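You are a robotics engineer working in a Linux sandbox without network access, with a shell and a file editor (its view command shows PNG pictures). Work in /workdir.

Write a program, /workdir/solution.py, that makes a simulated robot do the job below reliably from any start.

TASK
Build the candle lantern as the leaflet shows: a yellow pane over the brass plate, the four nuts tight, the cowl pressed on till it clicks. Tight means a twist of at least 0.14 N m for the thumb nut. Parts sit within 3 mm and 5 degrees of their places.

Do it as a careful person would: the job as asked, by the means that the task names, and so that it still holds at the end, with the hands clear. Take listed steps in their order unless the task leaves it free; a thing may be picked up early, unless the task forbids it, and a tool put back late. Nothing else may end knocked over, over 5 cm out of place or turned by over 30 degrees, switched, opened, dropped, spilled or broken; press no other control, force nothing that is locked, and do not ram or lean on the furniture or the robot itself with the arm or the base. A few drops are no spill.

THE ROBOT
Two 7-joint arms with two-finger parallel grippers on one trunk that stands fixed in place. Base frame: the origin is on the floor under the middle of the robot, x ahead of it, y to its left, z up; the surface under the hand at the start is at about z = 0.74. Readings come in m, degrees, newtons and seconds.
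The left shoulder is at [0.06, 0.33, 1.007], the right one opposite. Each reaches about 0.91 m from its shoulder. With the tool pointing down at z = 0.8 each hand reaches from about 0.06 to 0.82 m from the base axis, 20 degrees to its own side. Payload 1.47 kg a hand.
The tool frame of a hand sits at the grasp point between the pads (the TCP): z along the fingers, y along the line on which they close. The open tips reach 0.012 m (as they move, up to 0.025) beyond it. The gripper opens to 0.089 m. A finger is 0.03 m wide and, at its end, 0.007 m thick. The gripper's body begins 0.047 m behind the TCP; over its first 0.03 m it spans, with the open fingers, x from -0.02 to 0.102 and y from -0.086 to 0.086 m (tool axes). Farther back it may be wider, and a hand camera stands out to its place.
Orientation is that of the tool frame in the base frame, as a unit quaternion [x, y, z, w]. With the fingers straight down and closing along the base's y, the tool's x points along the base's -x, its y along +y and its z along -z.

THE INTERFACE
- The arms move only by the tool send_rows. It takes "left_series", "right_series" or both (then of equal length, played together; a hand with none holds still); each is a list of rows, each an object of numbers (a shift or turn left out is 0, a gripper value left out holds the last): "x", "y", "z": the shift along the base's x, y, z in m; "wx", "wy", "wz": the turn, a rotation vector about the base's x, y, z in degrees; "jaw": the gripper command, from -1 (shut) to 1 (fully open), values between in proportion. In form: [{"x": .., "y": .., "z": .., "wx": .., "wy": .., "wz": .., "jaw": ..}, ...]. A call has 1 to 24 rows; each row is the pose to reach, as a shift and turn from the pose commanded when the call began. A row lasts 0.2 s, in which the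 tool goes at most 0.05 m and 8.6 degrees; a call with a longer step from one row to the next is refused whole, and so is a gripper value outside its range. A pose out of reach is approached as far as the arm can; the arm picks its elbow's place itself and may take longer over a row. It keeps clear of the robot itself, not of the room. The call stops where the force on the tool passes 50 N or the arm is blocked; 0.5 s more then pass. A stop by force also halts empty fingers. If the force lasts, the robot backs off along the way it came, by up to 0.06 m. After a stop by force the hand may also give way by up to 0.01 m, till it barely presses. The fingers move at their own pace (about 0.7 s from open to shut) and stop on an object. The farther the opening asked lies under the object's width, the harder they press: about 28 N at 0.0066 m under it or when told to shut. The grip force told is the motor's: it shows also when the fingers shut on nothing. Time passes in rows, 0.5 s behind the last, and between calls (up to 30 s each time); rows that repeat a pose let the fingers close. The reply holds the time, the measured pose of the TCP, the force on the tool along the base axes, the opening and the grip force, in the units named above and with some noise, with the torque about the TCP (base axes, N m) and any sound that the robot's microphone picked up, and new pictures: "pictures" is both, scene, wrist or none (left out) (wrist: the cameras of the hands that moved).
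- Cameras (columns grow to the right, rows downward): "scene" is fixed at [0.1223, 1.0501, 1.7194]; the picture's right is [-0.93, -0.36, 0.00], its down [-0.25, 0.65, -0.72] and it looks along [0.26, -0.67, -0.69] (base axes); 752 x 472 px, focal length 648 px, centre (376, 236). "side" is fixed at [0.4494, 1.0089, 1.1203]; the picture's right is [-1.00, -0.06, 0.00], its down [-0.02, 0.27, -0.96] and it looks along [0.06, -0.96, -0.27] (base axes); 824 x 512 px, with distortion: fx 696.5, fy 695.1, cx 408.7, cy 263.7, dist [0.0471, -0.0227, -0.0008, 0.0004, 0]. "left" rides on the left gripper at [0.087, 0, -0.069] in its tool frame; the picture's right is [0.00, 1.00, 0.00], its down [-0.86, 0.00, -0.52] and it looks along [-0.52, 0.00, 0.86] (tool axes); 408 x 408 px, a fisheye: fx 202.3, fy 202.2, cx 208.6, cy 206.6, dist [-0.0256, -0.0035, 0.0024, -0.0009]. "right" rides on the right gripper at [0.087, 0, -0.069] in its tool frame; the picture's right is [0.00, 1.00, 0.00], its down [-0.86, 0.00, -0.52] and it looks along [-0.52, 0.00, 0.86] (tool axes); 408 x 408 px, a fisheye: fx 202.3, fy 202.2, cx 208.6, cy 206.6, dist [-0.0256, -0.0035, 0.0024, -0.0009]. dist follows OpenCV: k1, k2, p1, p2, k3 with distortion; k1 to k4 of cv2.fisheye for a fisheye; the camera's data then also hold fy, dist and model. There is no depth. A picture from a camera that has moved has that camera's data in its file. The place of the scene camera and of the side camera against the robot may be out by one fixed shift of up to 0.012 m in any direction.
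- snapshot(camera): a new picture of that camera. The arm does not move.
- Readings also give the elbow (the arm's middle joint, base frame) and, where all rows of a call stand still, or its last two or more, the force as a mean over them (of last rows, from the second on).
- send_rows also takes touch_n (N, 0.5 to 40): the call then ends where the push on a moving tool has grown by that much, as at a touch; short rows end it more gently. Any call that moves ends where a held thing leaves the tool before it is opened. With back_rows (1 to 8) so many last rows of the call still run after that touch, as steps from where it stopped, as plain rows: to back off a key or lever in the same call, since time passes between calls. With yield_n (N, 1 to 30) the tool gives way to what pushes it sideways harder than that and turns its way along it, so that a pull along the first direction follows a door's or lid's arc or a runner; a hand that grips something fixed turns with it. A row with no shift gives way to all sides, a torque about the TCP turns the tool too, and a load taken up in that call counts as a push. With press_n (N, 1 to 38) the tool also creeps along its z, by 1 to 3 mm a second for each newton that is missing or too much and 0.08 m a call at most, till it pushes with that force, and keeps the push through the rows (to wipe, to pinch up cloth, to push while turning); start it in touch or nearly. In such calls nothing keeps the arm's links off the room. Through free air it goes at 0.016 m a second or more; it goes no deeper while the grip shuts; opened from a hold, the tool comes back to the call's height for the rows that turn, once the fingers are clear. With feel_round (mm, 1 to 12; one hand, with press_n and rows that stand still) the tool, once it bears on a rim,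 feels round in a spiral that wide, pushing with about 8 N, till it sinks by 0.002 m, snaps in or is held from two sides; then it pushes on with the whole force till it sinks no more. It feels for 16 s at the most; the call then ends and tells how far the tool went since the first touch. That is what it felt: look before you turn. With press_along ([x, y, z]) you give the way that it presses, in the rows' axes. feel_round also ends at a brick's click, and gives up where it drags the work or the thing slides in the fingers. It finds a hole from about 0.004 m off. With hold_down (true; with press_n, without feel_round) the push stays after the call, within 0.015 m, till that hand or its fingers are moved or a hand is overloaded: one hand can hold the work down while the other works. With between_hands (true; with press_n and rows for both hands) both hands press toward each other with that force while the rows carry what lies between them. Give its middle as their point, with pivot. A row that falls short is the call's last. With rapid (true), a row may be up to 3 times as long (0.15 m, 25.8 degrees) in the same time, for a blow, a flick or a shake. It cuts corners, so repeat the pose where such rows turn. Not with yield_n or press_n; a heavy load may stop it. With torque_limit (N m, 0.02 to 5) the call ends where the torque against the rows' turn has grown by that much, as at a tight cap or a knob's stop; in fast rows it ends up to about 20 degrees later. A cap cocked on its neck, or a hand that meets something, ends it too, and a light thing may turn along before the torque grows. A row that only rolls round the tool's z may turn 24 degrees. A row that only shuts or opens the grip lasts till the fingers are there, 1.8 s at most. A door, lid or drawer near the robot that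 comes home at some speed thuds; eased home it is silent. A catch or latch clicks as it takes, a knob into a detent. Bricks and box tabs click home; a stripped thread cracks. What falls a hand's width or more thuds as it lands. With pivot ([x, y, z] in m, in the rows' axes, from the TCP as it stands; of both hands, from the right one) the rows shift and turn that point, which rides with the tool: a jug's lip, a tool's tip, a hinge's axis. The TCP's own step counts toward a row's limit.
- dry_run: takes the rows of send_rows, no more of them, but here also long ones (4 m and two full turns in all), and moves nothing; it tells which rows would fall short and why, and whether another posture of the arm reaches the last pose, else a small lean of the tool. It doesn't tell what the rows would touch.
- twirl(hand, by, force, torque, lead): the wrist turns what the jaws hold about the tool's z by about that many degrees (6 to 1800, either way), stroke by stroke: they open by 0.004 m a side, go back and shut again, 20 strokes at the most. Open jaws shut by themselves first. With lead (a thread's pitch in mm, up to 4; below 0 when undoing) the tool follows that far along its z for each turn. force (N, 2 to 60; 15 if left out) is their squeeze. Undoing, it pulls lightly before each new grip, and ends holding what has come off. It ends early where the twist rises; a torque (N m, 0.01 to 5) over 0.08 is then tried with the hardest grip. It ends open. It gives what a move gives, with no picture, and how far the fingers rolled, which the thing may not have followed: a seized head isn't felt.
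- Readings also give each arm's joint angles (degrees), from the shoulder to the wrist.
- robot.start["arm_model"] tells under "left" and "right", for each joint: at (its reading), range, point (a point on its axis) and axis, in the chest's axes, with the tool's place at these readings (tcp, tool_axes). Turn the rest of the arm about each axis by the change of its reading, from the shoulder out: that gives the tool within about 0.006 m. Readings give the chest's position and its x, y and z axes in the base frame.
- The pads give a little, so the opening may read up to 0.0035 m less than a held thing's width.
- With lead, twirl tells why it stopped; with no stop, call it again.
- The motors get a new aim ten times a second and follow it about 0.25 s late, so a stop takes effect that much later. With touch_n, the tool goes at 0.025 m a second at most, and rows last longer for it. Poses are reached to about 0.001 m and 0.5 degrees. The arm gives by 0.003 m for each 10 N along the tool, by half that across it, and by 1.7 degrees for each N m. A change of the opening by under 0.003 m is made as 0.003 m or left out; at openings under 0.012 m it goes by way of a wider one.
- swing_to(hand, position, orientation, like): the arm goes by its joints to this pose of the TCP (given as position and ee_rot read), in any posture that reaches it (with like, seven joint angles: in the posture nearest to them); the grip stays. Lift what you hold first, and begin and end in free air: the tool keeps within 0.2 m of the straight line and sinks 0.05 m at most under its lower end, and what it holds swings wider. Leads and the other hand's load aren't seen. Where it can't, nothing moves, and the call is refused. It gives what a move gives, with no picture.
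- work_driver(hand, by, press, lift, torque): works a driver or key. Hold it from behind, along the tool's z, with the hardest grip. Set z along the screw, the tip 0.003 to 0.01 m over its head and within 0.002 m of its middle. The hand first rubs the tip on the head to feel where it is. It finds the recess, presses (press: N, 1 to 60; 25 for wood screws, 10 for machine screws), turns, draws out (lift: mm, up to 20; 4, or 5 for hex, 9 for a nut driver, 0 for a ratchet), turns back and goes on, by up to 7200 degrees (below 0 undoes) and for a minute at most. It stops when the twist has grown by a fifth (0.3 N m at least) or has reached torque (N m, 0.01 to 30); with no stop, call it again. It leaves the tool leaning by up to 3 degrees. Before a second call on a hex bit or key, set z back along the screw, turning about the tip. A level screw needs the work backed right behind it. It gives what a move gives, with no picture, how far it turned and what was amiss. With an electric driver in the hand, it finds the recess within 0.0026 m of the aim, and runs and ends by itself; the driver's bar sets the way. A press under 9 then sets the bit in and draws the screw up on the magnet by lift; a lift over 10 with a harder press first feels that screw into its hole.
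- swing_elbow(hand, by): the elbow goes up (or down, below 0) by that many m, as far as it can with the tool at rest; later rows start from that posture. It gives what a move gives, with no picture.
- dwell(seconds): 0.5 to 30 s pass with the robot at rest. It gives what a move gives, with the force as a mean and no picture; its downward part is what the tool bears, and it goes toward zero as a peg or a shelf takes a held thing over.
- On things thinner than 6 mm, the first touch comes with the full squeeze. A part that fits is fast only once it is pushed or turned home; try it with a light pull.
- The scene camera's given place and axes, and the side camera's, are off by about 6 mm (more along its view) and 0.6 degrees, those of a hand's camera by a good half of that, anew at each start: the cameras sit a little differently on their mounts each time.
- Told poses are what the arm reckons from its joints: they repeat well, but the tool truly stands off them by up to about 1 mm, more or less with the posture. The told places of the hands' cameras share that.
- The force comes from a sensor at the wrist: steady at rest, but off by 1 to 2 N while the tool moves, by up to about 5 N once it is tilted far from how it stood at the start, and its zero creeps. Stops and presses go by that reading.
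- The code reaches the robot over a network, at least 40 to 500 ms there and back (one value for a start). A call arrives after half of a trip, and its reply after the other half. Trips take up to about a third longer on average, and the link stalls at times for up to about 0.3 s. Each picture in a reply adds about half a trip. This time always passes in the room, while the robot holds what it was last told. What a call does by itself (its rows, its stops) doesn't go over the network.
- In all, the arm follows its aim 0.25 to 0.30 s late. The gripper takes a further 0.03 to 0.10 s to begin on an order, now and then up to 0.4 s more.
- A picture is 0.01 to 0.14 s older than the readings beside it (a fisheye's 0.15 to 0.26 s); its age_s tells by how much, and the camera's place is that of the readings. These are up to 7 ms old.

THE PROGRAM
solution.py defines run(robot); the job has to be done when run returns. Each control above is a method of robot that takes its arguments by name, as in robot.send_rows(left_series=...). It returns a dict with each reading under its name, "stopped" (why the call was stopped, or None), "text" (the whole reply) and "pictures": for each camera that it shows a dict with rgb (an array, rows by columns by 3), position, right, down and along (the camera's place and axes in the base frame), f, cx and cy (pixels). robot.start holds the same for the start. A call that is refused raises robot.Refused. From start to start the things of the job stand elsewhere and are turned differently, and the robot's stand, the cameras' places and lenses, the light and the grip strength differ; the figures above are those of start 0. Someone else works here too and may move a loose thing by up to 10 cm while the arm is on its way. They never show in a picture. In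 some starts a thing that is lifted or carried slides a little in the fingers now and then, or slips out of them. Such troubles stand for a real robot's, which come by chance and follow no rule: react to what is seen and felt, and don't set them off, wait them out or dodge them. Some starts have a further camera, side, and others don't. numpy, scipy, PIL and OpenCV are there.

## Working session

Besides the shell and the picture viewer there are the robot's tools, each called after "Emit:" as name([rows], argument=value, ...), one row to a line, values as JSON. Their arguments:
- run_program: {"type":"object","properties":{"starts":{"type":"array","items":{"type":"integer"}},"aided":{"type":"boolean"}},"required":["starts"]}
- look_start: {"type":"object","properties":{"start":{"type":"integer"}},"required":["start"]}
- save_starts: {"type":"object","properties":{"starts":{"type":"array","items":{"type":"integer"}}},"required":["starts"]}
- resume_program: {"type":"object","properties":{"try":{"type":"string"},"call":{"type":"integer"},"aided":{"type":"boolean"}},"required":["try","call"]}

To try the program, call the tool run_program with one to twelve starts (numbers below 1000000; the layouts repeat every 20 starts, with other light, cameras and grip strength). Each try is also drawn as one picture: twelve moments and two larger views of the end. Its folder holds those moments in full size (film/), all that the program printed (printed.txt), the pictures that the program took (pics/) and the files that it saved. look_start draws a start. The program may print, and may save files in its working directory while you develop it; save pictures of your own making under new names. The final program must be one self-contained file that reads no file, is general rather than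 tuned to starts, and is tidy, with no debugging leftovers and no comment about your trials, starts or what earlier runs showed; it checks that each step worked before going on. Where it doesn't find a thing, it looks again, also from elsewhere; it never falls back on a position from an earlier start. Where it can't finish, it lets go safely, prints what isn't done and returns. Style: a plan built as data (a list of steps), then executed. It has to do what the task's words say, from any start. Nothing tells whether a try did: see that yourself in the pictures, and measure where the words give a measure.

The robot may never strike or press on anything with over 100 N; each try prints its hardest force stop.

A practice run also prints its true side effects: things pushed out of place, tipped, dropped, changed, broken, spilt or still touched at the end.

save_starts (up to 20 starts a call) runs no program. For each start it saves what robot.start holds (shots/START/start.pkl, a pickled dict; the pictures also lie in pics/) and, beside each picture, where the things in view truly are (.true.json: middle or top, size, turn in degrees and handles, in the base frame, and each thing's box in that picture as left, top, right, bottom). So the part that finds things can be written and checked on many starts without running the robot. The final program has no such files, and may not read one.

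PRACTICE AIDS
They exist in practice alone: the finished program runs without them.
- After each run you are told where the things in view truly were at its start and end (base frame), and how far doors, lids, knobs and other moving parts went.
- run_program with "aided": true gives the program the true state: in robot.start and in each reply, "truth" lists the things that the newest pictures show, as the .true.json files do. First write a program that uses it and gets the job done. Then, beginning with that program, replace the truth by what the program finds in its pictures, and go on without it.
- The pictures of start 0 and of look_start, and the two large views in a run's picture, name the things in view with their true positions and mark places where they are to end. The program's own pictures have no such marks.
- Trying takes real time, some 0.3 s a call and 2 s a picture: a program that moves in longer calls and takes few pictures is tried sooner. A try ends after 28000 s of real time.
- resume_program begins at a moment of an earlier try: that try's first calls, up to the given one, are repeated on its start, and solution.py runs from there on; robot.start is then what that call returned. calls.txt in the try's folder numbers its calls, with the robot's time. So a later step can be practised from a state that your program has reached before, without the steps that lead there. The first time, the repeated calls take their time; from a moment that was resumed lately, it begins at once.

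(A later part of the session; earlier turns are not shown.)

```bash
cd /workdir && cat src/g_bench.py
```

```text
# ---------------------------------------------------------------------------
# The bench: what is where, moving over it, and looking
# ---------------------------------------------------------------------------

PARK = (0.28, 0.5, 1.05)
SURVEY = {"left": [(0.36, 0.44, -45), (0.54, 0.42, -135), (0.54, 0.20, 135), (0.36, 0.24, 45)],
          "right": [(0.36, -0.38, 45), (0.54, -0.36, 135), (0.54, -0.14, -135), (0.36, -0.12, -45)]}
SURVEY_HEIGHT = 1.0
KIT = (BASE, FRAME, HOOD, CANDLE, POST, TEAL_PANE, YELLOW_PANE, DISH, COWL, NUT)
ON_TABLE = pose(z=TABLE_HEIGHT)


def area_around(point, radius):
    return np.maximum(point[:2] - radius, SEARCH_AREA[0]), np.minimum(point[:2] + radius, SEARCH_AREA[1])


def attitudes(kind):
    """The ways in which a part may rest."""
    return [shifted(ON_TABLE, z=kind.stand)]


class Bench:
    def __init__(self, robot):
        self.robot = robot
        self.hands = [Hand(robot, "left"), Hand(robot, "right")]
        self.parts, self.base, self.overview = [], None, []
        self.table = None       # an outline inside which there is surely table

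    def standing(self, *without):
        return [part for part in self.parts if not part.held and part not in without]

    def lantern(self):
        return [part for part in self.parts if part.seat is not None]

    def loose(self, *kinds):
        return [part for part in self.standing() if part.kind in kinds and part.seat is None]

    def scene(self, *without):
        return scene_of(self.standing(*without))

    # Moving

    def clearance(self, tool, gap, *without):
        """The room between the gripper and the table or the things on it, up to 30 mm."""
        gripper = gripper_shape(gap)
        corners = apply(tool, gripper.corners())
        room = [0.03, 20 * (corners[:, 2].min() - TABLE_HEIGHT)]
        for part in self.standing(*without):
            if part.kind is LEAFLET:
                room.append(part.shape.distance(apply(inverse(part.value), corners)).min() - 8 * MM)
            elif apart(part.value, tool) < 0.3:
                local = apply(inverse(tool) @ part.value, part.cloud)
                room.append(gripper.distance(local[np.hypot(local[:, 0], local[:, 1]) < 0.14]).min(initial=1.0))
        return min(room)

    def travel_height(self, below=0.025):
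        """The height of the TCP at which what hangs this far below it clears everything."""
        tops = [part.top for part in self.standing() if part.kind is not LEAFLET]
        return max(tops + [TABLE_HEIGHT + 0.1]) + 0.03 + below

    def cost(self, hand, tool, gap, below, *without):
        """How awkward it is to come down to this pose; infinite if it cannot be done."""
        above = at_height(tool, max(tool[2, 3], self.travel_height(below)))
        if not (hand.reaches(tool) and hand.reaches(above)):
            return math.inf
        room = min(self.clearance(at_height(tool, z), gap, *without) for z in np.linspace(tool[2, 3], above[2, 3], 3))
        if room < MM:
            return math.inf
        roll = abs(hand.roll(tool)) / 120
        return 0.01 / room + 0.2 * roll + roll ** 4 + max(0.0, hand.stretch(above) - 0.6) / 0.02

    def rise(self, hand):
        height = self.travel_height(hand.hanging())
        if hand.tool[2, 3] < height - 3 * MM:
            hand.move(at_height(hand.aim, height))

    def travel(self, hand, goal, jaw=None):
        """Bring the hand to where it is over goal and clear of everything, with the other hand out of the way."""
        for other in self.hands:
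            if other is not hand:
                self.park(other)
        self.cross(hand, at_height(goal, max(self.travel_height(hand.hanging(goal)), goal[2, 3])), jaw)

    def cross(self, hand, goal, jaw=None):
        self.rise(hand)
        hand.raise_elbow()
        hand.move(goal, jaw=jaw)

    def park(self, hand):
        goal = downward(PARK[0], hand.side * PARK[1], PARK[2], 180)
        if apart(hand.tool, goal) > 0.02:
            self.cross(hand, goal)

    # Looking

    def survey(self):
        """Pictures of the whole table, from both hands."""
        views = []
        for hand in self.hands:
            for x, y, yaw in SURVEY[hand.name]:
                self.travel(hand, downward(x, y, SURVEY_HEIGHT, yaw))
                views.append(hand.look())
        self.overview = views
        return views

    def look_from(self, spot, bearing, distance):
        """A picture of spot from this side of it, as a list that is empty if no hand gets there."""
        eye = spot[:2] + distance * pose(yaw=bearing)[:2, 0]
        hands = [hand for hand in self.hands if hand.held] or sorted(self.hands, key=lambda hand: math.dist(hand.tool[:2, 3], eye))
        for hand, swivel in itertools.product(hands, (0, 35, -35)):
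            tool = downward(*eye, self.travel_height(hand.hanging()), bearing + 180 + swivel) @ pose(-MOUNT[0, 3])
            if hand.reaches(tool, EASY_REACH) and self.clearance(tool, OPEN) > 0.02:
                self.travel(hand, tool)
                return [hand.look()]
        return []

    def look_around(self, spot, distance=0.14):
        return [view for bearing in (180, 270, 0, 90) for view in self.look_from(spot, bearing, distance)]

    def refine(self, views, parts, extra=(), reaches=(5.0, 3.0, 1.5, 1.0)):
        unknowns = [view.slack for view in views] + list(extra)
        fit([(view, parts) for view in views], unknowns, self.scene(*parts), reaches)

    def find_kit(self):
        """Find every part, and with their help how the cameras sit on the hands."""
        for hand in reversed(self.hands):
            hand.swing(downward(0.36, hand.side * 0.44, PARK[2], 180))
        views, mounts = self.survey(), [hand.mount for hand in self.hands]
        self.parts = find_leaflet(views)
        large = []
        for kind in KIT[:4]:
            likely = (Part(kind, place) for _, place in candidates(views, kind, ON_TABLE, SEARCH_AREA))
            large += itertools.islice((part for part in likely if not part.overlaps(self.parts + large)), 1)
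        for part in large:
            part.rest(4 * MM, 5)
        self.refine(views, large, mounts, (8.0, 6.0, 4.0, 2.5, 1.5))
        self.find_missing(views, SEARCH_AREA)
        for part in self.loose(*KIT):
            part.rest(4 * MM, 5)
        self.refine(views, self.loose(*KIT), mounts, (3.0, 1.5, 1.0))
        dbg("mounts", *[offset_from(MOUNT, mount.value) * S6 for mount in mounts])
        self.parts = find_leaflet(views) + self.loose(*KIT)
        for bearing in (180, 270, 0, 90):
            if self.missing():
                views = views + [view for y in (0.4, 0.05, -0.3) for view in self.look_from(np.array([0.46, y]), bearing, 0.12)]
                self.find_missing(views, SEARCH_AREA)
        if self.missing():
            raise Trouble("not found: " + ", ".join(kind.name for kind in self.missing()))
        self.base = self.loose(BASE)[0]
        self.base.seat = np.eye(4)
        self.place_racks()
        corners = np.vstack([apply(part.value, part.shape.corners()) for part in self.parts if part.kind is not LEAFLET])
        self.table = cv2.convexHull(corners[:, :2].astype(np.float32))
        for post in self.loose(POST):
            self.find_grooves(views, post)

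    def missing(self):
        return [kind for kind in KIT if sum(part.kind is kind for part in self.parts) < kind.count]

    def find_missing(self, views, area):
        for kind in self.missing():
            count = kind.count - sum(part.kind is kind for part in self.parts)
            self.parts += recognise(views, kind, self.standing(), count, attitudes(kind), area)

    def place_racks(self):
        """The racks are under the posts and the panes."""
        for rack, kinds, across in ((POST_RACK, (POST,), 0), (PANE_RACK, PANES, 90)):
            spots = np.array([part.value[:2, 3] for part in self.loose(*kinds)])
            along = np.linalg.svd(spots - spots.mean(0))[2][0]
            yaw = math.degrees(math.atan2(along[1], along[0])) + across
            self.parts.append(Part(rack, pose(*spots.mean(0), TABLE_HEIGHT, yaw)))

    def find_grooves(self, views, post):
        """Turn the post's frame to where the pictures show its grooves; returns how clearly they do."""
        scores = groove_scores(views, post, self.scene(post))
        post.value = post.value @ pose(yaw=SIDES[scores.argmax()])
        dbg("grooves", scores)
        return np.diff(np.sort(scores))[-1]

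    def find_plate(self, views):
        """Turn the base's frame so that the brass plate is on its -y side, or opposite, which serves as well."""
        tried = set()
        while True:
            scores = plate_scores(views, self.base, self.scene(self.base))
            on_x, on_y = scores[::2].max(), scores[1::2].max()
            dbg("plate", scores * 100)
            if abs(on_x - on_y) > 0.02 and (max(on_x, on_y) > 0.015 or min(on_x, on_y) < -0.015):
                break
            if len(tried) == 4:
                raise Trouble("the brass plate is not to be seen")
            side = max(set(range(4)) - tried, key=lambda side: scores[side])
            tried.add(side)
            views = views + self.look_from(self.base.middle, yaw_of(self.base.value) + SIDES[side], HALF + 0.14)
        if on_x > on_y:
            self.move_lantern(self.base.value @ pose(yaw=90))

    def move_lantern(self, place):
        for part in self.lantern():
            part.value = place @ part.seat

    def sight_lantern(self, views):
        """Follow the lantern as a whole, then let each of its parts settle; returns whether it is there."""
        parts, back = self.lantern(), inverse(self.base.value)
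        shape = Shape()
        for part in parts:
            shape.add(part.shape, back @ part.value)
        level = pose(*self.base.value[:2, 3], TABLE_HEIGHT, yaw_of(self.base.value))
        whole = Body(shape, level, (3 * MM, 3 * MM, 0.2 * MM), (*LEVEL, 3))
        others, slacks = self.scene(*parts) + views[-1].load, [view.slack for view in views]
        fit([(view, [whole]) for view in views], slacks, others, (6.0, 4.0, 2.5, 1.5))
        if whole.support < 0.5:
            dbg("LANTERN LOST", whole)
            return False
        for part in parts:
            part.value = whole.value @ part.seat
            play, tilt, twist = (0.05, 0.02, 0.05) if part is self.base else (0.5, 0.35, 1.5) if part.kind is POST else (0.7, 0.05, 0.7)
            part.expect(np.array([play, play, 0.3]) * MM, (tilt, tilt, twist if part.kind.period else 0.01))
        fit([(view, parts) for view in views], slacks, others, (2.0, 1.5, 1.0))
        dbg("lantern", self.base, round(whole.support, 2))
        return True

    def seek_lantern(self):
        """Find the lantern again after it has been moved."""
        slab = next((part for part in self.lantern() if part.kind is FRAME), self.base)
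        for distance in (0.14, 0.22):
            old, views = self.base.value, self.look_around(self.base.middle, distance)
            attitude, area = shifted(ON_TABLE, z=slab.seat[2, 3]), area_around(self.base.middle, distance + 0.1)
            for _, place in candidates(views, slab.kind, attitude, area)[:4]:
                yaw = yaw_of(old) + wrap(yaw_of(place) - yaw_of(old), 90)
                self.move_lantern(pose(*place[:2, 3], TABLE_HEIGHT, yaw))
                if self.sight_lantern(views):
                    return
            self.move_lantern(old)
        raise Trouble("the lantern is not to be found")

    def seek(self, spot):
        """Bring what is known about the loose parts up to date, first near spot and then all over the table."""
        for area in (area_around(spot, 0.18), SEARCH_AREA):
            views = self.survey() if area is SEARCH_AREA else self.look_around(spot)
            if np.all((area[0] < self.base.middle[:2]) & (self.base.middle[:2] < area[1])) and not self.sight_lantern(views):
                self.seek_lantern()
            for part in self.loose(*KIT):
                if np.all((area[0] < part.middle[:2]) & (part.middle[:2] < area[1])) and len(best_views(views, part)) > 1:
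                    if polish(views, part, self.scene(part), 3 * MM) < LIKELY:
                        dbg("gone", part)
                        self.parts.remove(part)
            self.find_missing(views, area)
            for post in self.loose(POST):
                if len(best_views(views, post)) > 1:
                    self.find_grooves(views, post)
            if not self.missing():
                return
```

```bash
cd /workdir && cat src/h_builder.py
```

```text
# ---------------------------------------------------------------------------
# Handling the parts
# ---------------------------------------------------------------------------

TOUCH = 3.5
ROOM = 16 * MM          # how much wider the fingers open to pass a part
ROUND_HOPS = [(0, 0, 0)] + [(x, y, 0) for x, y in polygon(1.1, sides=6)[[3, 2, 4, 1, 5, 0]]]
PANE_HOPS = [(0, 0, 0), (0, 0.7, 0), (0, -0.7, 0), (0, 0.5, 0.9), (0, 0.5, -0.9),
             (0, -0.5, 0.9), (0, -0.5, -0.9), (0, 1.4, 0), (0, -1.4, 0)]
STROKE = 150.0          # how far the wrist rolls to either side of its middle
PITCH = 0.8 * MM
TWIST = 0.145           # N m: a nut that holds this much at rest is tight
HOLD = 7.0              # N: the push that keeps the lantern from turning with a nut


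@dataclass
class Seat:
    """Where a part belongs, in the base's frame."""
    kind: Kind
    place: np.ndarray
    entry: float            # the height of its foot where it first meets the lantern
    host: Kind = BASE       # the sort of part that takes it
    proud: float = 0.0      # how far above its place it comes to rest if it is only set on
    push: float = 0.0       # the force that clicks it home from there

    def places(self):
        return [self.place @ pose(yaw=yaw) for yaw in np.arange(0, 360, self.kind.period or 30)]


@dataclass
class Way:
    """How a part gets from where it is to a place."""
    cost: float
    hand: Hand = None
    grip: np.ndarray = None
    index: int = 0


class Builder(Bench):
    def __init__(self, robot):
        super().__init__(robot)
        self.barred = []    # poses that an arm has turned out not to reach
        self.target = None  # the part that is being worked with

    # Choosing

    def ways(self, part, places, leans=(0,), hands=None):
        """The best way to take the part to one of places."""
        kind, best = part.kind, Way(math.inf)
        for hand in hands or self.hands:
            placing = {}
            for grip in (grip for lean in leans for grip in kind.grips(lean)):
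                tool = part.value @ grip
                if any(other is hand and np.allclose(tool, barred, atol=0.1) for other, barred in self.barred):
                    continue
                cost = self.cost(hand, tool, kind.width + ROOM, grip[2, 3], part) + (180 - tilt_of(tool)) / 10
                for index, place in enumerate(places if cost < best.cost else []):
                    key = (np.round(place @ grip, 4) + 0.0).tobytes()
                    if key not in placing:
                        placing[key] = self.cost(hand, place @ grip, kind.width + 10 * MM, grip[2, 3], part)
                    if cost + placing[key] < best.cost:
                        best = Way(cost + placing[key], hand, grip, index)
        return best

    def free_spots(self, part):
        """Places on the table for the part, those with the most room and nearest to it first."""
        radius = np.hypot(*part.cloud[:, :2].T).max() * (0.85 if part.kind.period == 90 else 1.0)
        spots = [spot for spot in np.mgrid[0.28:0.69:0.015, -0.3:0.46:0.015].reshape(2, -1).T
                 if cv2.pointPolygonTest(self.table, tuple(spot), True) > radius]
        things = np.vstack([apply(other.value, other.cloud[other.cloud[:, 2] < 0.1][::3])[:, :2] for other in self.standing(part)])
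        room = np.array([np.linalg.norm(things - spot, axis=1).min() for spot in spots]) - radius
        rating = np.minimum(room, 0.06) - 0.05 * np.linalg.norm(spots - part.middle[:2], axis=1)
        return [pose(*spots[i], TABLE_HEIGHT) for i in np.argsort(-rating) if room[i] > 0.012]

    def occupant(self, seat):
        return next((part for part in self.lantern() if part.kind is seat.kind and apart(part.seat, seat.place) < 5 * MM), None)

    # Picking up and putting down

    def sight(self, views, part, spread):
        """Fit the part to pictures taken on the way to it."""
        before = part.value
        if part.seat is not None:
            there = self.sight_lantern(views)
        else:
            part.rest(spread, spread / MM, 0.5 * MM)
            self.refine(views, [part], reaches=(7.0, 4.0, 2.5, 1.5, 1.0))
            share = cover(views[-1:], part, self.scene(part))
            dbg("sight", part, round(share, 2), (part.value - before)[:3, 3] * 1000)
            there = part.support > 0.4 and share > 0.1 and part.support + share > 0.9
        if not there:
            part.value = before
            raise Moved(f"the {part.kind.name} is not where it was")

    def reach_for(self, hand, part, grip):
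        """Bring the open fingers round the part, looking twice on the way."""
        kind = part.kind
        self.travel(hand, part.value @ grip @ pose(0, 0.04), jaw=jaw_for(kind.width + ROOM))
        views = [hand.look()]
        self.sight(views, part, 4 * MM)
        goal = part.value @ grip
        self.travel(hand, goal)
        hand.lower([(goal[2, 3] + kind.height - kind.tips + 0.02, 0.01)], TOUCH)
        views.append(hand.look())
        if kind in PANES:
            self.sight(views[1:], part, 0.2 * MM)
        else:
            self.sight(views, part, 2 * MM)
        if kind is POST:
            before = part.value
            self.find_grooves(self.overview + views, part)
            if not np.allclose(part.value, before):
                raise Trouble("the post's grooves face another way")
        goal = part.value @ grip
        hand.move(at_height(goal, hand.aim[2, 3] - 8 * MM), 0.01)
        hand.lower([(goal[2, 3], 0.01)], TOUCH)
        if hand.tool[2, 3] > goal[2, 3] + 2 * MM:
            raise Moved(f"the fingers met something on the way down to the {kind.name}")

    def grasp(self, hand, part):
        hand.shut()
        dbg("shut", hand.gap, hand.force)
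        if abs(hand.gap + 0.5 * MM - part.kind.width) > min(3 * MM, 0.5 * part.kind.width):
            hand.open(part.kind.width + ROOM)
            raise Moved(f"the {part.kind.name} is not between the fingers")

    def pick(self, way, part):
        hand = way.hand
        try:
            self.reach_for(hand, part, way.grip)
        except OutOfReach:
            self.barred.append((hand, part.value @ way.grip))
            raise
        self.grasp(hand, part)
        off = offset_from(hand.tool, part.value @ way.grip) * [1, 0, 1, 0, 1, 0]    # the pads centre it and square it up
        part.grasp = part.value = nudged(np.eye(4), off) @ inverse(way.grip)
        part.held, hand.held = True, part
        dbg("LIFT", part.kind.name, hand.reply["t"], hand.tool[:3, 3])
        hand.move(shifted(hand.aim, z=0.02), 0.007)
        self.rise(hand)

    def release(self, hand):
        part = hand.held
        part.value, part.held, hand.held = hand.tool @ part.value, False, None
        hand.open(part.kind.width + 10 * MM)

    def put_down(self, hand, place):
        part = hand.held
        goal = place @ inverse(part.value)
        self.travel(hand, goal)
        hand.lower([(goal[2, 3] + 8 * MM, 0.01), (goal[2, 3] - 5 * MM, 1.5 * MM)], TOUCH)
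        dbg("put down, short", (hand.tool[2, 3] - goal[2, 3]) * 1000)
        if not hand.stopped or hand.tool[2, 3] - goal[2, 3] > part.kind.height - part.kind.tips:
            raise Trouble(f"the {part.kind.name} does not come down on the table")
        self.release(hand)
        part.value = place
        self.rise(hand)

    def relay(self, part, suits, turns):
        """Set the part down elsewhere on the table, at a spot that suits what is to follow."""
        for spot in self.free_spots(part):
            places = [spot @ pose(yaw=yaw_of(part.value) + yaw) for yaw in turns]
            if suits(places[0]):
                way = self.ways(part, places)
                if way.cost > 4:
                    way = self.ways(part, places, (0, 12, -12, 24, -24))
                if way.hand:
                    dbg("RELAY", part.kind.name, way.hand.name, way.cost, 180 - tilt_of(way.grip), spot[:2, 3])
                    self.pick(way, part)
                    return self.put_down(way.hand, places[way.index])
        raise Trouble(f"the {part.kind.name} cannot be brought within reach")

    # Fitting a part to the lantern

    def sight_held(self, view, part):
        """Find the part between the fingers, where it may have slid down."""
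        others, down = self.scene(), -view.tool[2, :3]
        slides = np.arange(-12, (part.kind.height - part.kind.tips) / MM, 1.5) * MM
        places = [shifted(part.grasp, *(slide * down)) for slide in slides]
        pixels = pixels_over(view, np.vstack([apply(view.tool @ place, part.shape.corners()) for place in places]), (24, 140))
        edges, tones = [], []
        for part.value in places:
            edges.append(likeness(view, part, others))
            tones.append(tones_on(view, part, others, pixels))
        scores = np.array(edges) + 20 * np.array([(tone - 0.5).sum() for tone in tones]) / (len(tones[np.abs(slides).argmin()]) + 20)
        beside = np.pad(scores, 2, "edge")      # the ends of a part make a sharp peak, its sides do not
        best = int(np.argmax(scores - 0.8 * np.maximum(beside[:-4], beside[4:]) - 0.5 * (np.abs(slides) > 2 * MM) - 20 * np.abs(slides)))
        slid = abs(slides[best]) > 2 * MM
        part.value = places[best] if slid else part.grasp
        part.expect((0.6 * MM, 0.4 * MM, 2 * MM if slid else 0.6 * MM), (0.12, 0.6 if slid else 0.25, 0.35), inverse(part.value))
        if not part.kind.period:
            part.weight[5, 5] += 1e8
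        fit([(view, [part])], (), others, (2.5, 1.5, 1.0))
        view.load = [(part.shape, part.place(view))]
        dbg("held", "SLID" if slid else "", round(slides[best] * 1000), (part.value - part.grasp)[:3, 3] * 1000, part)

    def entrance(self, seat, place):
        """Where the place is, going by the tops of the one or two parts that take the new one."""
        hosts = sorted((part for part in self.lantern() if part.kind is seat.host), key=lambda part: apart(part.seat, place))[:2]
        back = inverse(self.base.value)
        tops = [apply(back @ host.value, (0, 0, host.kind.height)) for host in hosts]
        feet = [host.seat[:3, 3] for host in hosts]
        if len(hosts) == 1:
            twist = yaw_of(back @ hosts[0].value @ inverse(hosts[0].seat))
        else:
            twist = math.degrees(np.cross(unit(feet[1] - feet[0]), unit(tops[1] - tops[0]))[2])
        return self.base.value @ pose(*np.mean(tops, 0)[:2], 0, twist) @ pose(*-np.mean(feet, 0)[:2]) @ place

    def aim(self, hand, seat, place):
        """Bring the held part close over its place; returns the tool's pose with it seated."""
        part, views = hand.held, []
        hover = seat.entry + 6 * MM - place[2, 3]
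        for _ in range(5):
            views = views[-1:] + [hand.look()]
            self.sight_held(views[-1], part)
            if not self.sight_lantern(views):
                self.seek_lantern()
                self.travel(hand, self.base.value @ place @ inverse(part.value))
                views = []
                continue
            goal = self.entrance(seat, place) @ inverse(views[-1].slack.value @ part.value)
            shift, rotation = difference(goal, hand.tool)
            dbg("error", shift * 1000, rotation)
            if -shift[2] < hover + 0.02 and np.linalg.norm(shift[:2]) < 3 * MM:
                return goal
            hand.move(at_height(goal, max(hand.aim[2, 3], goal[2, 3] + hover)))
            hand.lower([(goal[2, 3] + hover, 0.01)], TOUCH)
        raise Trouble(f"the {part.kind.name} cannot be lined up")

    def insert(self, hand, seat, place):
        """Lower the held part into its place. Where it meets an edge, it is set down beside that, or feels its way."""
        part = hand.held
        self.travel(hand, self.base.value @ place @ inverse(part.value))
        corners, rim = part.shape.corners(), seat.entry - place[2, 3] - seat.proud
        edge = -math.inf        # the greatest height at which the hand has been stopped

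        def sunk():
            """Whether the part is in, allowing for a slide in the fingers that the camera has not shown."""
            short = hand.tool[2, 3] - seated - seat.proud
            dbg("lowered, short", short * 1000, hand.force, hand.torque, bool(hand.stopped))
            return short < np.clip(0.45 * rim, 1.6 * MM, 0.03) or edge - hand.tool[2, 3] > max(rim - 1.5 * MM, 2 * MM)

        for attempt in range(4):
            goal = self.aim(hand, seat, place)
            foot = apply(part.value, corners[corners[:, 2] < corners[:, 2].min() + 0.1 * MM])
            seated, slid = goal[2, 3], max(0.0, (part.value - part.grasp)[2, 3])
            entry = seated + seat.entry - place[2, 3]
            legs = [(entry + 1.5 * MM, 2 * MM), (entry - 4.5 * MM, 0.7 * MM), (seated + 5 * MM, 0.01), (seated - slid - 4 * MM, 1.5 * MM)]
            feels = part.kind in (POST, HOOD) or attempt > 1
            for x, y, yaw in (PANE_HOPS if part.kind in PANES else ROUND_HOPS)[:2 if feels else None]:
                hand.settle(at_height(goal @ pose(x * MM, y * MM, 0, yaw), max(entry, edge) + 5 * MM), foot)
                hand.lower(legs, 3.0)
                edge = max(edge, hand.tool[2, 3])
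                if feels and not sunk():
                    hand.feel(3 * MM)
                    hand.lower(legs[2:], 3.0)
                if sunk() and (part.kind is not POST or self.find_pocket(hand, seated)):
                    return
                hand.move(at_height(hand.aim, max(entry, edge) + 5 * MM), 0.007)
        raise Trouble(f"the {part.kind.name} does not go in")

    def find_pocket(self, hand, seated):
        """Work a post that is down its rod into the square pocket; seated is the hand's height to be expected then."""
        if abs(hand.tool[2, 3] - seated) < 0.7 * MM or hand.feel(1.5 * MM) > 2 * MM:
            return True
        above, plate = shifted(hand.aim, z=5 * MM), None
        for twist in (12.0, 0.0, 2.0, -2.0):        # turned askew, it tells the height of the plate
            hand.move(at_height(hand.aim, above[2, 3]), 0.007)
            hand.move(above @ pose(yaw=twist))
            hand.lower([(above[2, 3] - 12 * MM, MM)], 3.0)
            dbg("lowered, pocket", (hand.tool[2, 3] - seated) * 1000)
            if plate is None:
                plate = hand.tool[2, 3]
            elif plate - hand.tool[2, 3] > 2 * MM or hand.feel(1.5 * MM) > 2 * MM:
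                return True
        return False

    def press(self, hand, part, force):
        """Push down on the part, listening for its click."""
        hand.heard = ""
        hand.lower([(hand.tool[2, 3] - 16 * MM, MM)], force)
        part.fast = "snap" in hand.heard
        dbg("pressed", part.fast, hand.tool[:3, 3] * 1000, hand.force, say(hand.reply))
        hand.move(shifted(hand.aim, z=max(0.0, hand.force[2]) * 0.3 * MM), 0.005)

    def confirm(self, hand, part):
        """Look whether the part sits in its place."""
        self.rise(hand)
        aside = hand.aim @ pose(0, 0.04)
        self.travel(hand, aside if hand.reaches(aside, EASY_REACH) else hand.aim @ pose(0, -0.04))
        views = [hand.look()]
        for _ in range(2):
            if not self.sight_lantern(views):
                self.seek_lantern()
            share, off = cover(views, part, self.scene(part)), offset_from(self.base.value @ part.seat, part.value)
            dbg("confirm", part, round(share, 2), off * S6)
            for dz in (0, 3, 6):
                probe = Part(part.kind, shifted(self.base.value @ part.seat, z=dz * MM))
                probe.rest(0.5 * MM, 2, 3 * MM)
                fit([(view, [probe]) for view in views], (), self.scene(part), (3.0, 2.0, 1.5, 1.0))
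                dbg("probe", part.kind.name, dz, (probe.value - self.base.value @ part.seat)[2, 3] * 1000, probe.support, probe.count)
            if part.support + share > 0.8 and np.linalg.norm(off[:3]) < 2.5 * MM:
                return
            views = self.look_around(part.middle)
        part.seat = None
        raise Moved(f"the {part.kind.name} is not in its place")

    def choose(self, seat):
        """A part for the seat and a way to it; the part is first set down nearer if no hand reaches both."""
        for _ in range(3):
            parts, places = self.loose(seat.kind), [self.base.value @ place for place in seat.places()]
            if not parts:
                raise Moved(f"no {seat.kind.name} is to be found")
            way, self.target = min(((self.ways(part, places), part) for part in parts), key=lambda pair: pair[0].cost)
            if way.hand:
                return way, self.target
            self.target = min(parts, key=lambda part: apart(part.value, self.base.value))
            self.relay(self.target, lambda place: self.ways(Part(seat.kind, place), places).cost < 6, range(0, 360, 45))
        raise Trouble(f"no hand can bring the {seat.kind.name} to its place")

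    def install(self, seat):
        if self.occupant(seat):
            return
        way, part = self.choose(seat)
        place = seat.places()[way.index]
        dbg("STEP", seat.kind.name, "-", "-", way.hand.name, way.cost)
        self.pick(way, part)
        self.insert(way.hand, seat, place)
        if seat.push:
            self.press(way.hand, part, seat.push)
        self.release(way.hand)
        part.seat = shifted(place, z=0.0 if part.fast else seat.proud)
        part.value = self.base.value @ part.seat
        self.confirm(way.hand, part)

    def go_to(self, part):
        """The way to grip a part on the lantern."""
        self.target, way = part, self.ways(part, [part.value])
        if not way.hand:
            raise Trouble(f"no hand reaches the {part.kind.name}")
        return way

    def tighten(self, seat):
        """Turn the nut down, stroke by stroke, until the twist says that it is tight."""
        nut = self.occupant(seat)
        way = self.go_to(nut)
        hand, idle = way.hand, []
        self.reach_for(hand, nut, way.grip)
        centre, before, turned = shifted(hand.aim, z=-nut.seat[2, 3]), self.base.value, 0.0

        def regrip():
            """Go back by eighths of a turn, which brings the pads onto flats again."""
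            hand.open(NUT.width + 10 * MM)
            hand.twist(-45 * ((STROKE - hand.wrist) // 45), 23)
            idle.append(hand.torque[2])
            hand.move(downward(*centre[:2, 3], centre[2, 3] + max(nut.seat[2, 3], seat.place[2, 3] + 2 * MM), yaw_of(hand.tool)))
            idle.append(hand.torque[2])
            self.grasp(hand, nut)

        for _ in range(16):
            regrip()
            start = hand.wrist
            if not nut.fast:
                hand.twist(start + STROKE, 12.6, press_n=HOLD, torque_limit=0.1)
            turned += start - hand.wrist
            nut.seat = at_height(nut.seat, max(seat.place[2, 3], nut.seat[2, 3] - PITCH * (start - hand.wrist) / 360))
            if hand.stopped or nut.fast:
                regrip()
                nut.fast = self.draw_up(hand, np.mean(idle[-6:]))
                if nut.fast:
                    break
        hand.open(NUT.width + 10 * MM)
        if not nut.fast:
            raise Trouble("the nut does not get tight")
        nut.seat = at_height(nut.seat, seat.place[2, 3])
        self.confirm(hand, nut)
        dbg("NOTE nut", nut.fast, round(turned), offset_from(before, self.base.value)[[0, 1, 5]] * S6[[0, 1, 5]])

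    def draw_up(self, hand, idle):
        """Turn on in small steps until a little after the twist, read at rest, is that of a tight nut."""
        twists, gaps = [], []
        for _ in range(30):
            hand.send([hand.aim @ pose(yaw=angle) for angle in (1, 2, 3, 3)], press_n=HOLD)
            twists.append(hand.torque[2] - idle)
            gaps.append(hand.gap)
            if len(twists) > 4 and np.mean(twists[-5:-2]) > TWIST:
                dbg("drawn", " ".join(f"{t * 100:.0f}/{g * 1000 - 20:.1f}" for t, g in zip(twists, gaps)))
                return True
        dbg("drawn NOT", " ".join(f"{t * 100:.0f}/{g * 1000 - 20:.1f}" for t, g in zip(twists, gaps)))
        return False

    def click(self, seat):
        """If the cowl has not clicked in the fingers, push it home with the fingertips on its dome."""
        cowl = self.occupant(seat)
        if cowl.fast:
            return
        way = self.go_to(cowl)
        hand = way.hand
        self.travel(hand, cowl.value @ way.grip, jaw=-1.0)
        self.sight([hand.look()], cowl, 2 * MM)
        goal = at_height(cowl.value @ way.grip, cowl.top + tip_reach(0.0))
        self.travel(hand, goal)
        hand.lower([(goal[2, 3] + 8 * MM, 0.01), (goal[2, 3] - 0.012, MM)], TOUCH)
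        self.press(hand, cowl, 35)
        if not cowl.fast:
            raise Trouble("the cowl does not click")
        cowl.seat = seat.place
        self.confirm(hand, cowl)

    def bring_base(self):
        """See that the hand that serves the racks reaches all over the base."""
        rack = np.mean([part.middle for part in self.loose(POST, *PANES)], 0)
        hand = min(self.hands, key=lambda hand: math.dist(hand.shoulder, rack))

        def suits(place, limit=EASY_REACH):
            return all(hand.stretch(downward(*apply(place, (x, y, 0))[:2], self.travel_height(0.08), 0)) < limit for x, y in CORNERS)

        self.target = self.base
        if not suits(self.base.value, FULL_REACH - 5 * MM):
            self.relay(self.base, suits, (0,))
            if not self.sight_lantern(self.look_around(self.base.middle, HALF + 0.12)):
                self.seek_lantern()
            self.overview = self.survey()
        self.find_plate(self.overview)

    # Getting over a trouble

    def recover(self, trouble):
        """Free the hands, and find out afresh what has changed."""
        spot = self.target.middle if self.target else None
        for hand in self.hands:
            if hand.held and isinstance(trouble, Dropped):
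                part, spot = hand.held, hand.tool[:3, 3]
                self.release(hand)
                if part is self.base:
                    self.move_lantern(pose(*part.value[:2, 3], TABLE_HEIGHT, yaw_of(part.value)))
                else:
                    self.parts.remove(part)
            elif hand.held:
                self.set_aside(hand)
                spot = self.target.middle
            self.rise(hand)
        if isinstance(trouble, (Moved, Dropped)):
            self.seek(spot)
            dbg("NOTE seek", *self.loose(self.target.kind), [kind.name for kind in self.missing()])

    def set_aside(self, hand):
        part = hand.held
        self.rise(hand)
        held, part.value = part.value, hand.tool @ part.value
        spots = [spot @ pose(yaw=yaw_of(part.value) + yaw) for spot in self.free_spots(part) for yaw in SIDES]
        part.value = held
        self.put_down(hand, next(spot for spot in spots if self.cost(hand, spot @ inverse(held), OPEN, 0.08) < math.inf))

    def carry_out(self, step):
        """Do the step, and after a trouble put things in order and try again."""
        trouble = None
        for _ in range(6):
            try:
                if trouble:
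                    self.recover(trouble)
                return step.action(self, *step.arguments)
            except Trouble as new:
                dbg("TROUBLE", type(new).__name__, new)
                print("trouble:", new)
                trouble = new
        raise trouble
```

```bash
cd /workdir && cat src/i_plan.py dev/harness.py dev/mk.py dev/sum.py dev/lg.sh; cat src/c_parts.py
```

```text
# ---------------------------------------------------------------------------
# The plan
# ---------------------------------------------------------------------------

RECESS, POCKET = 13 * MM, 13 * MM
POST_TOP = POCKET + POST_LENGTH
FRAME_TOP = POST_TOP + FRAME_THICKNESS
HOOD_FOOT = FRAME_TOP - 6.5 * MM
COWL_FOOT = HOOD_FOOT + 41 * MM


@dataclass
class Step:
    name: str
    action: object
    arguments: tuple = ()


def make_plan():
    """The leaflet's steps, in the frame of a base whose brass plate is on its -y side."""
    def fit_in(name, *seat):
        return Step(name, Builder.install, (Seat(*seat),))

    plan = [Step("find the parts", Builder.find_kit),
            Step("have the base within reach and find its brass plate", Builder.bring_base),
            fit_in("the dish into the recess", DISH, pose(z=RECESS), PLATE_TOP),
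            fit_in("the candle into the dish", CANDLE, pose(z=RECESS + 3 * MM), RECESS + 16 * MM, DISH)]
    for i, (x, y) in enumerate(CORNERS):
        plan.append(fit_in(f"post {i + 1} over its rod", POST, pose(x, y, POCKET, 180 + 90 * i), ROD_TOP))
    for i, (kind, yaw) in enumerate([(YELLOW_PANE, 0), (YELLOW_PANE, 180), (TEAL_PANE, 90), (TEAL_PANE, 270)]):
        plan.append(fit_in(f"{kind.name} {i % 2 + 1} into its grooves", kind, pose(yaw=yaw) @ pose(0, -ROD, PLATE_TOP), POST_TOP, POST))
    plan.append(fit_in("the frame over the rods", FRAME, pose(z=POST_TOP), ROD_TOP))
    for i, (x, y) in enumerate(CORNERS[::2] + CORNERS[1::2]):
        plan.append(fit_in(f"nut {i + 1} onto its rod", NUT, pose(x, y, FRAME_TOP), ROD_TOP, BASE, 5 * MM))
        plan.append(Step(f"nut {i + 1} tight", Builder.tighten, plan[-1].arguments))
    plan += [step for step in plan if step.action is Builder.tighten]
    plan.append(fit_in("the hood into the frame", HOOD, pose(z=HOOD_FOOT), FRAME_TOP, FRAME))
    plan.append(fit_in("the cowl onto the chimney", COWL, pose(z=COWL_FOOT), HOOD_FOOT + 50 * MM, HOOD, 1.5 * MM, 25.0))
    plan.append(Step("the cowl clicked home", Builder.click, plan[-1].arguments))
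    return plan


def run(robot):
    builder, plan, done = Builder(robot), make_plan(), 0
    try:
        if STATE:
            restore(builder, STATE); done = STATE["step"]
        for step in plan[done:]:
            keep(builder, done)
            builder.carry_out(step)
            done += 1
    except (Trouble, robot.Refused) as trouble:
        print(f"Stopped, as {trouble}. Not done: " + "; ".join(step.name for step in plan[done:done + 1]))
    for hand in builder.hands:
        builder.park(hand)

import pickle as _pk, time as _tm, traceback as _tb
S6=np.array([1e3,1e3,1e3,57.3,57.3,57.3])
_LOG=[]
def _fmt(a):
    if isinstance(a,Body):
        return f"[{getattr(getattr(a,'kind',None),'name','')} {(a.value[:3,3]*1000).round(2)} yaw {yaw_of(a.value):.2f} n {(a.value[:2,2]*57.3).round(2)} sup {a.support:.2f}/{a.count}]"
    if isinstance(a,float): return f"{a:.4g}"
    return str(a)
def dbg(*a): _LOG.append(f"{REC.n if REC else 0}: "+" ".join(_fmt(x) for x in a))
def say(r): return [l for l in r['text'].split('\n') if not l.startswith(('left_','right_','chest','t:')) and 'joints allow' not in l]
_STATES={}
def keep(b,i):
    _STATES[i]=dict(call=REC.n,parts=[(p.kind.name,p.value,p.seat) for p in b.parts],table=b.table,hands=[(h.mount.value,h.aim) for h in b.hands],start={k:REC.start[k] for k in('arm_model','chest position')})
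    dbg('KEEP',i)
def restore(b,st):
    K={k.name:k for k in globals().values() if isinstance(k,Kind)}
    b.parts=[]; b.table=st['table']
    for n,v,seat in st['parts']: p=Part(K[n],v); p.seat=seat; b.parts.append(p)
    b.base=next(p for p in b.parts if p.kind is BASE)
    for h,(m,aim,*_) in zip(b.hands,st['hands']): h.mount.value=m; h.aim=aim
class _Rec:
    def __init__(s,r): s.r=r; s.start=r.start; s.Refused=r.Refused; s.log=[('start',{},r.start)]; s.n=0
    def __getattr__(s,k):
        f=getattr(s.r,k)
        def g(**kw):
            s.n+=1
            try: r=f(**kw)
            except s.Refused as e:
                s.log.append((k,kw,('refused',str(e)))); raise
            s.log.append((k,kw,r)); return r
        return g
_run=run
STATE=None
REC=None
def run(robot):
    global REC
    np.set_printoptions(suppress=True,precision=2,linewidth=200)
    REC=_Rec(robot); t=_tm.time()
    if STATE: REC.start={**STATE['start'],**REC.start}; REC.n=STATE['call']; REC.log=[('start',{},REC.start)]*(REC.n+1)
    try: _run(REC)
    except Exception: print(_tb.format_exc()[-700:])
    finally:
        _pk.dump(REC.log,open('log.pkl','wb')); _pk.dump(_STATES,open('states.pkl','wb')); open('dbg.txt','w').write("\n".join(_LOG)+"\n"); print('SLID',sum('SLID' in l for l in _LOG),'hops',sum('lowered' in l for l in _LOG),'calls',REC.n,'real',round(_tm.time()-t),'cpu',round(_tm.process_time()))
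"""mk.py body [run key]: build solution.py from src + dev/body, optionally resuming from a kept state"""
import sys,glob,pickle,base64
s=''.join(open(f).read() for f in sorted(glob.glob('/workdir/src/*.py')))
if sys.argv[1]!='-': s+=open(f'/workdir/dev/{sys.argv[1]}.py').read()
s+=open('/workdir/dev/harness.py').read()
if len(sys.argv)>2:
    d=glob.glob(f'/workdir/runs/{sys.argv[2]}*/')[0]; st=pickle.load(open(d+'states.pkl','rb'))[int(sys.argv[3])]; st['step']=int(sys.argv[3])
    s+=f"\nimport base64\nSTATE=_pk.loads(base64.b64decode({base64.b64encode(pickle.dumps(st))!r}))\n"; print('resume',d,'call',st['call'])
open('/workdir/solution.py','w').write(s); compile(s,'s','exec')
"""sum.py RUN [from to]: short account of a run"""
import sys,glob,re
a,b=(int(sys.argv[2]),int(sys.argv[3])) if len(sys.argv)>2 else (0,99999)
for d in sorted(glob.glob(f'/workdir/runs/{sys.argv[1]}*/')):
    out=['\n=== '+d.split('/')[-2]]
    for l in open(d+'dbg.txt'):
        if ': ' not in l: continue
        n,t=l.rstrip().split(': ',1)
        if not n.isdigit() or not a<=int(n)<=b: continue
        t=re.sub(' +',' ',t)
        if t.startswith('lowered'): out.append(f" {float(t.split()[2]):.1f}")
        elif t.startswith('STEP'): w=t.split(); out.append(f"\n{n} {' '.join(w[1:4])} {w[-2][0]} {float(w[-1]):.1f}:")
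        elif t.startswith('held SLID'): out.append(f" <slid {t.split()[2]}>")
        elif re.match('TROUBLE|DROP|twirl|heard|RELAY|gone|LANTERN LOST|pressed|put down|NOTE',t): out.append(f" {{{n} {t[:150]}}}")
    print(''.join(out))
#!/bin/bash
# lg.sh RUN PATTERN [from to]
awk -F: -v a=${3:-0} -v b=${4:-99999} '$1>=a && $1<=b' /workdir/runs/$1*/dbg.txt | grep -E "$2" | sed -E 's/\] \[[-0-9. ]{40,}\]$/]/; s/ +/ /g' | cut -c1-${W:-170}


# ---------------------------------------------------------------------------
# The kit and the gripper
# ---------------------------------------------------------------------------

TABLE_HEIGHT = 0.74
HALF, PLATE_TOP, ROD, ROD_TOP = 62 * MM, 16 * MM, 46 * MM, 123 * MM
POST_LENGTH, PANE_HEIGHT, FRAME_THICKNESS = 90 * MM, 86 * MM, 10 * MM
CORNERS = [(ROD, ROD), (-ROD, ROD), (-ROD, -ROD), (ROD, -ROD)]
FILM = 0.05 * MM


def square(half, x=0.0, y=0.0):
    return rectangle(half, half, x, y)


def base_shape():
    shape = Shape().block(WOOD, square(HALF), 0, PLATE_TOP)
    for x, y in CORNERS:
        shape.drum(BRASS, 2.05 * MM, PLATE_TOP, 111 * MM, x, y, rims=False)
        shape.drum(THREAD, 2.45 * MM, 111 * MM, ROD_TOP - MM, x, y)
    return shape


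def post_shape():
    """The grooves are in the faces towards +x and +y."""
    h, w, d = 10 * MM, 2.22 * MM, 6 * MM
    shape = Shape()
    for x0, x1, y0, y1 in [(-h, d, -h, d), (d, h, -h, -w), (d, h, w, h), (-h, -w, d, h), (w, d, d, h)]:
        shape.solid(WOOD, rectangle((x1 - x0) / 2, (y1 - y0) / 2, (x0 + x1) / 2, (y0 + y1) / 2), 0, POST_LENGTH)
    section = [(h, h), (w, h), (w, d), (-w, d), (-w, h), (-h, h), (-h, -h), (h, -h), (h, -w), (d, -w), (d, w), (h, w)]
    shape.cage(np.array(section), 0, POST_LENGTH)
    return shape.solid(HOLE, polygon(3.1 * MM), -FILM, POST_LENGTH + FILM).ring(3.1 * MM, POST_LENGTH)


def pane_shape(colour):
    chamfer = 3 * MM
    wide, narrow = rectangle(39.4 * MM, 1.4 * MM), rectangle(39.4 * MM - chamfer, 1.4 * MM)
    shape = Shape().block(colour, narrow, 0, chamfer, wide).block(colour, wide, PANE_HEIGHT - chamfer, PANE_HEIGHT, narrow)
    shape.lines += [(np.r_[corner, chamfer], np.r_[corner, PANE_HEIGHT - chamfer]) for corner in wide]
    return shape.solid(colour, wide, chamfer, PANE_HEIGHT - chamfer)


def frame_shape():
    window, shape = 32 * MM, Shape()
    for middle in ((HALF + window) / 2, -(HALF + window) / 2):
        shape.solid(WOOD, rectangle((HALF - window) / 2, HALF, middle, 0), 0, FRAME_THICKNESS)
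        shape.solid(WOOD, rectangle(window, (HALF - window) / 2, 0, middle), 0, FRAME_THICKNESS)
    for x, y in CORNERS:
        hole = square(3.35 * MM, x, y)
        shape.solid(HOLE, hole, 0, FRAME_THICKNESS + FILM).outline(hole, FRAME_THICKNESS)
    return shape.cage(square(HALF), 0, FRAME_THICKNESS).cage(square(window), 0, FRAME_THICKNESS)


def nut_shape():
    shape = Shape().drum(BRASS, 7 * MM, 0, 4 * MM).drum(BRASS, 11 * MM, 4 * MM, 14 * MM)
    return shape.solid(HOLE, polygon(2.5 * MM), -FILM, 14 * MM + FILM).ring(2.5 * MM, 14 * MM)


def hood_shape():
    shape = Shape().block(COPPER, square(30.5 * MM), 0, 6 * MM).block(COPPER, square(35 * MM), 6 * MM, 8.3 * MM)
    shape.block(COPPER, square(35 * MM), 8.3 * MM, 30 * MM, square(13 * MM))
    return shape.drum(COPPER, 11.8 * MM, 30 * MM, 49.3 * MM)


def cowl_shape():
    shape = Shape().drum(BLACK, 15 * MM, 0, 8.3 * MM).drum(BLACK, 17.7 * MM, 8.3 * MM, 18 * MM)
    return shape.solid(BLACK, polygon(17.7 * MM), 18 * MM, 24 * MM, polygon(3 * MM), smooth=True)


def dish_shape():
    shape = Shape().drum(TIN, 23 * MM, 0.7 * MM, 16 * MM)
    return shape.solid(GREY, polygon(20 * MM, sides=32), 3 * MM, 16 * MM + FILM).ring(20 * MM, 16 * MM)


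def candle_shape():
    return Shape().drum(WAX, 18.6 * MM, 2.4 * MM, 44.5 * MM)


def tip_reach(gap):
    """How far the fingertips stand beyond the TCP at this opening."""
    return float(np.interp(gap, [0, 0.022, 0.036, 0.049, 0.067, 0.078, 0.089],
                           [0.0247, 0.0253, 0.0246, 0.023, 0.0194, 0.0163, 0.0125]))


@functools.lru_cache(64)
def gripper_shape(gap):
    """The fingers with their links, the body and the camera, in the tool frame."""
    tip = tip_reach(gap)
    shape = Shape()
    for side in (1, -1):
        def slab(half_x, inner, outer):
            return rectangle(half_x, (outer - inner) / 2, 0, side * ((gap + inner + outer) / 2))

        shape.solid(ROBOT, slab(0.016, 0.0, 0.0075), tip - 0.04, tip)
        shape.solid(ROBOT, slab(0.016, 0.003, 0.012), tip - 0.05, tip - 0.009)
        shape.solid(ROBOT, slab(0.02, 0.004, 0.052 - 0.12 * gap), -0.08, -0.035)
        shape.solid(ROBOT, slab(0.02, 0.004, 0.05), -0.04, tip - 0.038, slab(0.018, 0.004, 0.02))
    shape.solid(ROBOT, rectangle(0.04, 0.05), -0.075, -0.045, rectangle(0.022, 0.05))
    shape.solid(ROBOT, rectangle(0.04, 0.05), -0.25, -0.075)
    shape.solid(ROBOT, rectangle(0.02, 0.018, 0.086), -0.25, -0.05)
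    return shape.solid(ROBOT, rectangle(0.075, 0.03), -0.25, -0.09)


def leaflet_shape():
    """The leaflet and the room behind it; its lower edge runs along y, and it leans back towards +x."""
    return Shape().block(PAPER, rectangle(0.12, 0.205, 0.12), 0, 0.26, rectangle(0.05, 0.205, 0.19))


@dataclass(eq=False)
class Kind:
    """A sort of part: how it is recognised, and how it is gripped from above."""
    name: str
    shape: Shape
    colour: int
    level: float            # the height at which its section tells it best
    period: float           # the turn about the upright after which it is the same again; 0 if it is round
    count: int = 1
    width: float = 0.0      # between the pads
    tips: float = 0.0       # the fingertips' height above its foot
    headings: tuple = tuple(range(0, 360, 15))
    offsets: tuple = (0.0,)
    stand: float = 0.0      # the height of its foot in its rack

    def __post_init__(self):
        self.height = self.shape.corners()[:, 2].max()

    def grips(self, lean=0.0):
        """Poses of the tool in the part's frame."""
        tips = self.tips + 0.015 * abs(math.sin(math.radians(lean)))
        return [pose(yaw=heading) @ downward(0, offset, tips, 0) @ turn([0, lean, 0]) @ pose(z=-tip_reach(self.width))
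                for heading in self.headings for offset in self.offsets]


SIDES = (0, 90, 180, 270)
DIAGONAL = ROD * math.sqrt(2)
BASE = Kind("base", base_shape(), WOOD, 10 * MM, 90, 1, 4.5 * MM, 85 * MM, (45, 135, 225, 315), (DIAGONAL, -DIAGONAL))
DISH = Kind("dish", dish_shape(), GREY, 13 * MM, 0, 1, 46 * MM, 6 * MM)
CANDLE = Kind("candle", candle_shape(), WAX, 30 * MM, 0, 1, 38 * MM, 17 * MM)
POST = Kind("post", post_shape(), WOOD, 70 * MM, 360, 4, 20 * MM, 52 * MM, SIDES, stand=10 * MM)
YELLOW_PANE = Kind("yellow pane", pane_shape(YELLOW), YELLOW, 72 * MM, 180, 2, 3 * MM, 50 * MM, (0, 180), stand=8 * MM)
TEAL_PANE = Kind("teal pane", pane_shape(TEAL), TEAL, 72 * MM, 180, 2, 3 * MM, 50 * MM, (0, 180), stand=8 * MM)
FRAME = Kind("frame", frame_shape(), WOOD, 7 * MM, 90, 1, 30 * MM, 1.5 * MM, SIDES, (47 * MM, -47 * MM))
NUT = Kind("nut", nut_shape(), BRASS, 10 * MM, 0, 4, 22 * MM, 3.5 * MM)
HOOD = Kind("hood", hood_shape(), COPPER, 8 * MM, 90, 1, 24 * MM, 33 * MM)
COWL = Kind("cowl", cowl_shape(), BLACK, 13 * MM, 0, 1, 36 * MM, 5 * MM)
LEAFLET = Kind("leaflet", leaflet_shape(), PAPER, 3 * MM, 180)
POST_RACK = Kind("post rack", Shape().block(PALE, rectangle(102 * MM, 18.5 * MM), 0, 10 * MM), PALE, 0, 180)
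PANE_RACK = Kind("pane rack", Shape().block(PALE, rectangle(44.5 * MM, 68 * MM), 0, 20 * MM), PALE, 0, 180)
PANES, RACKS = (YELLOW_PANE, TEAL_PANE), (POST_RACK, PANE_RACK)
```

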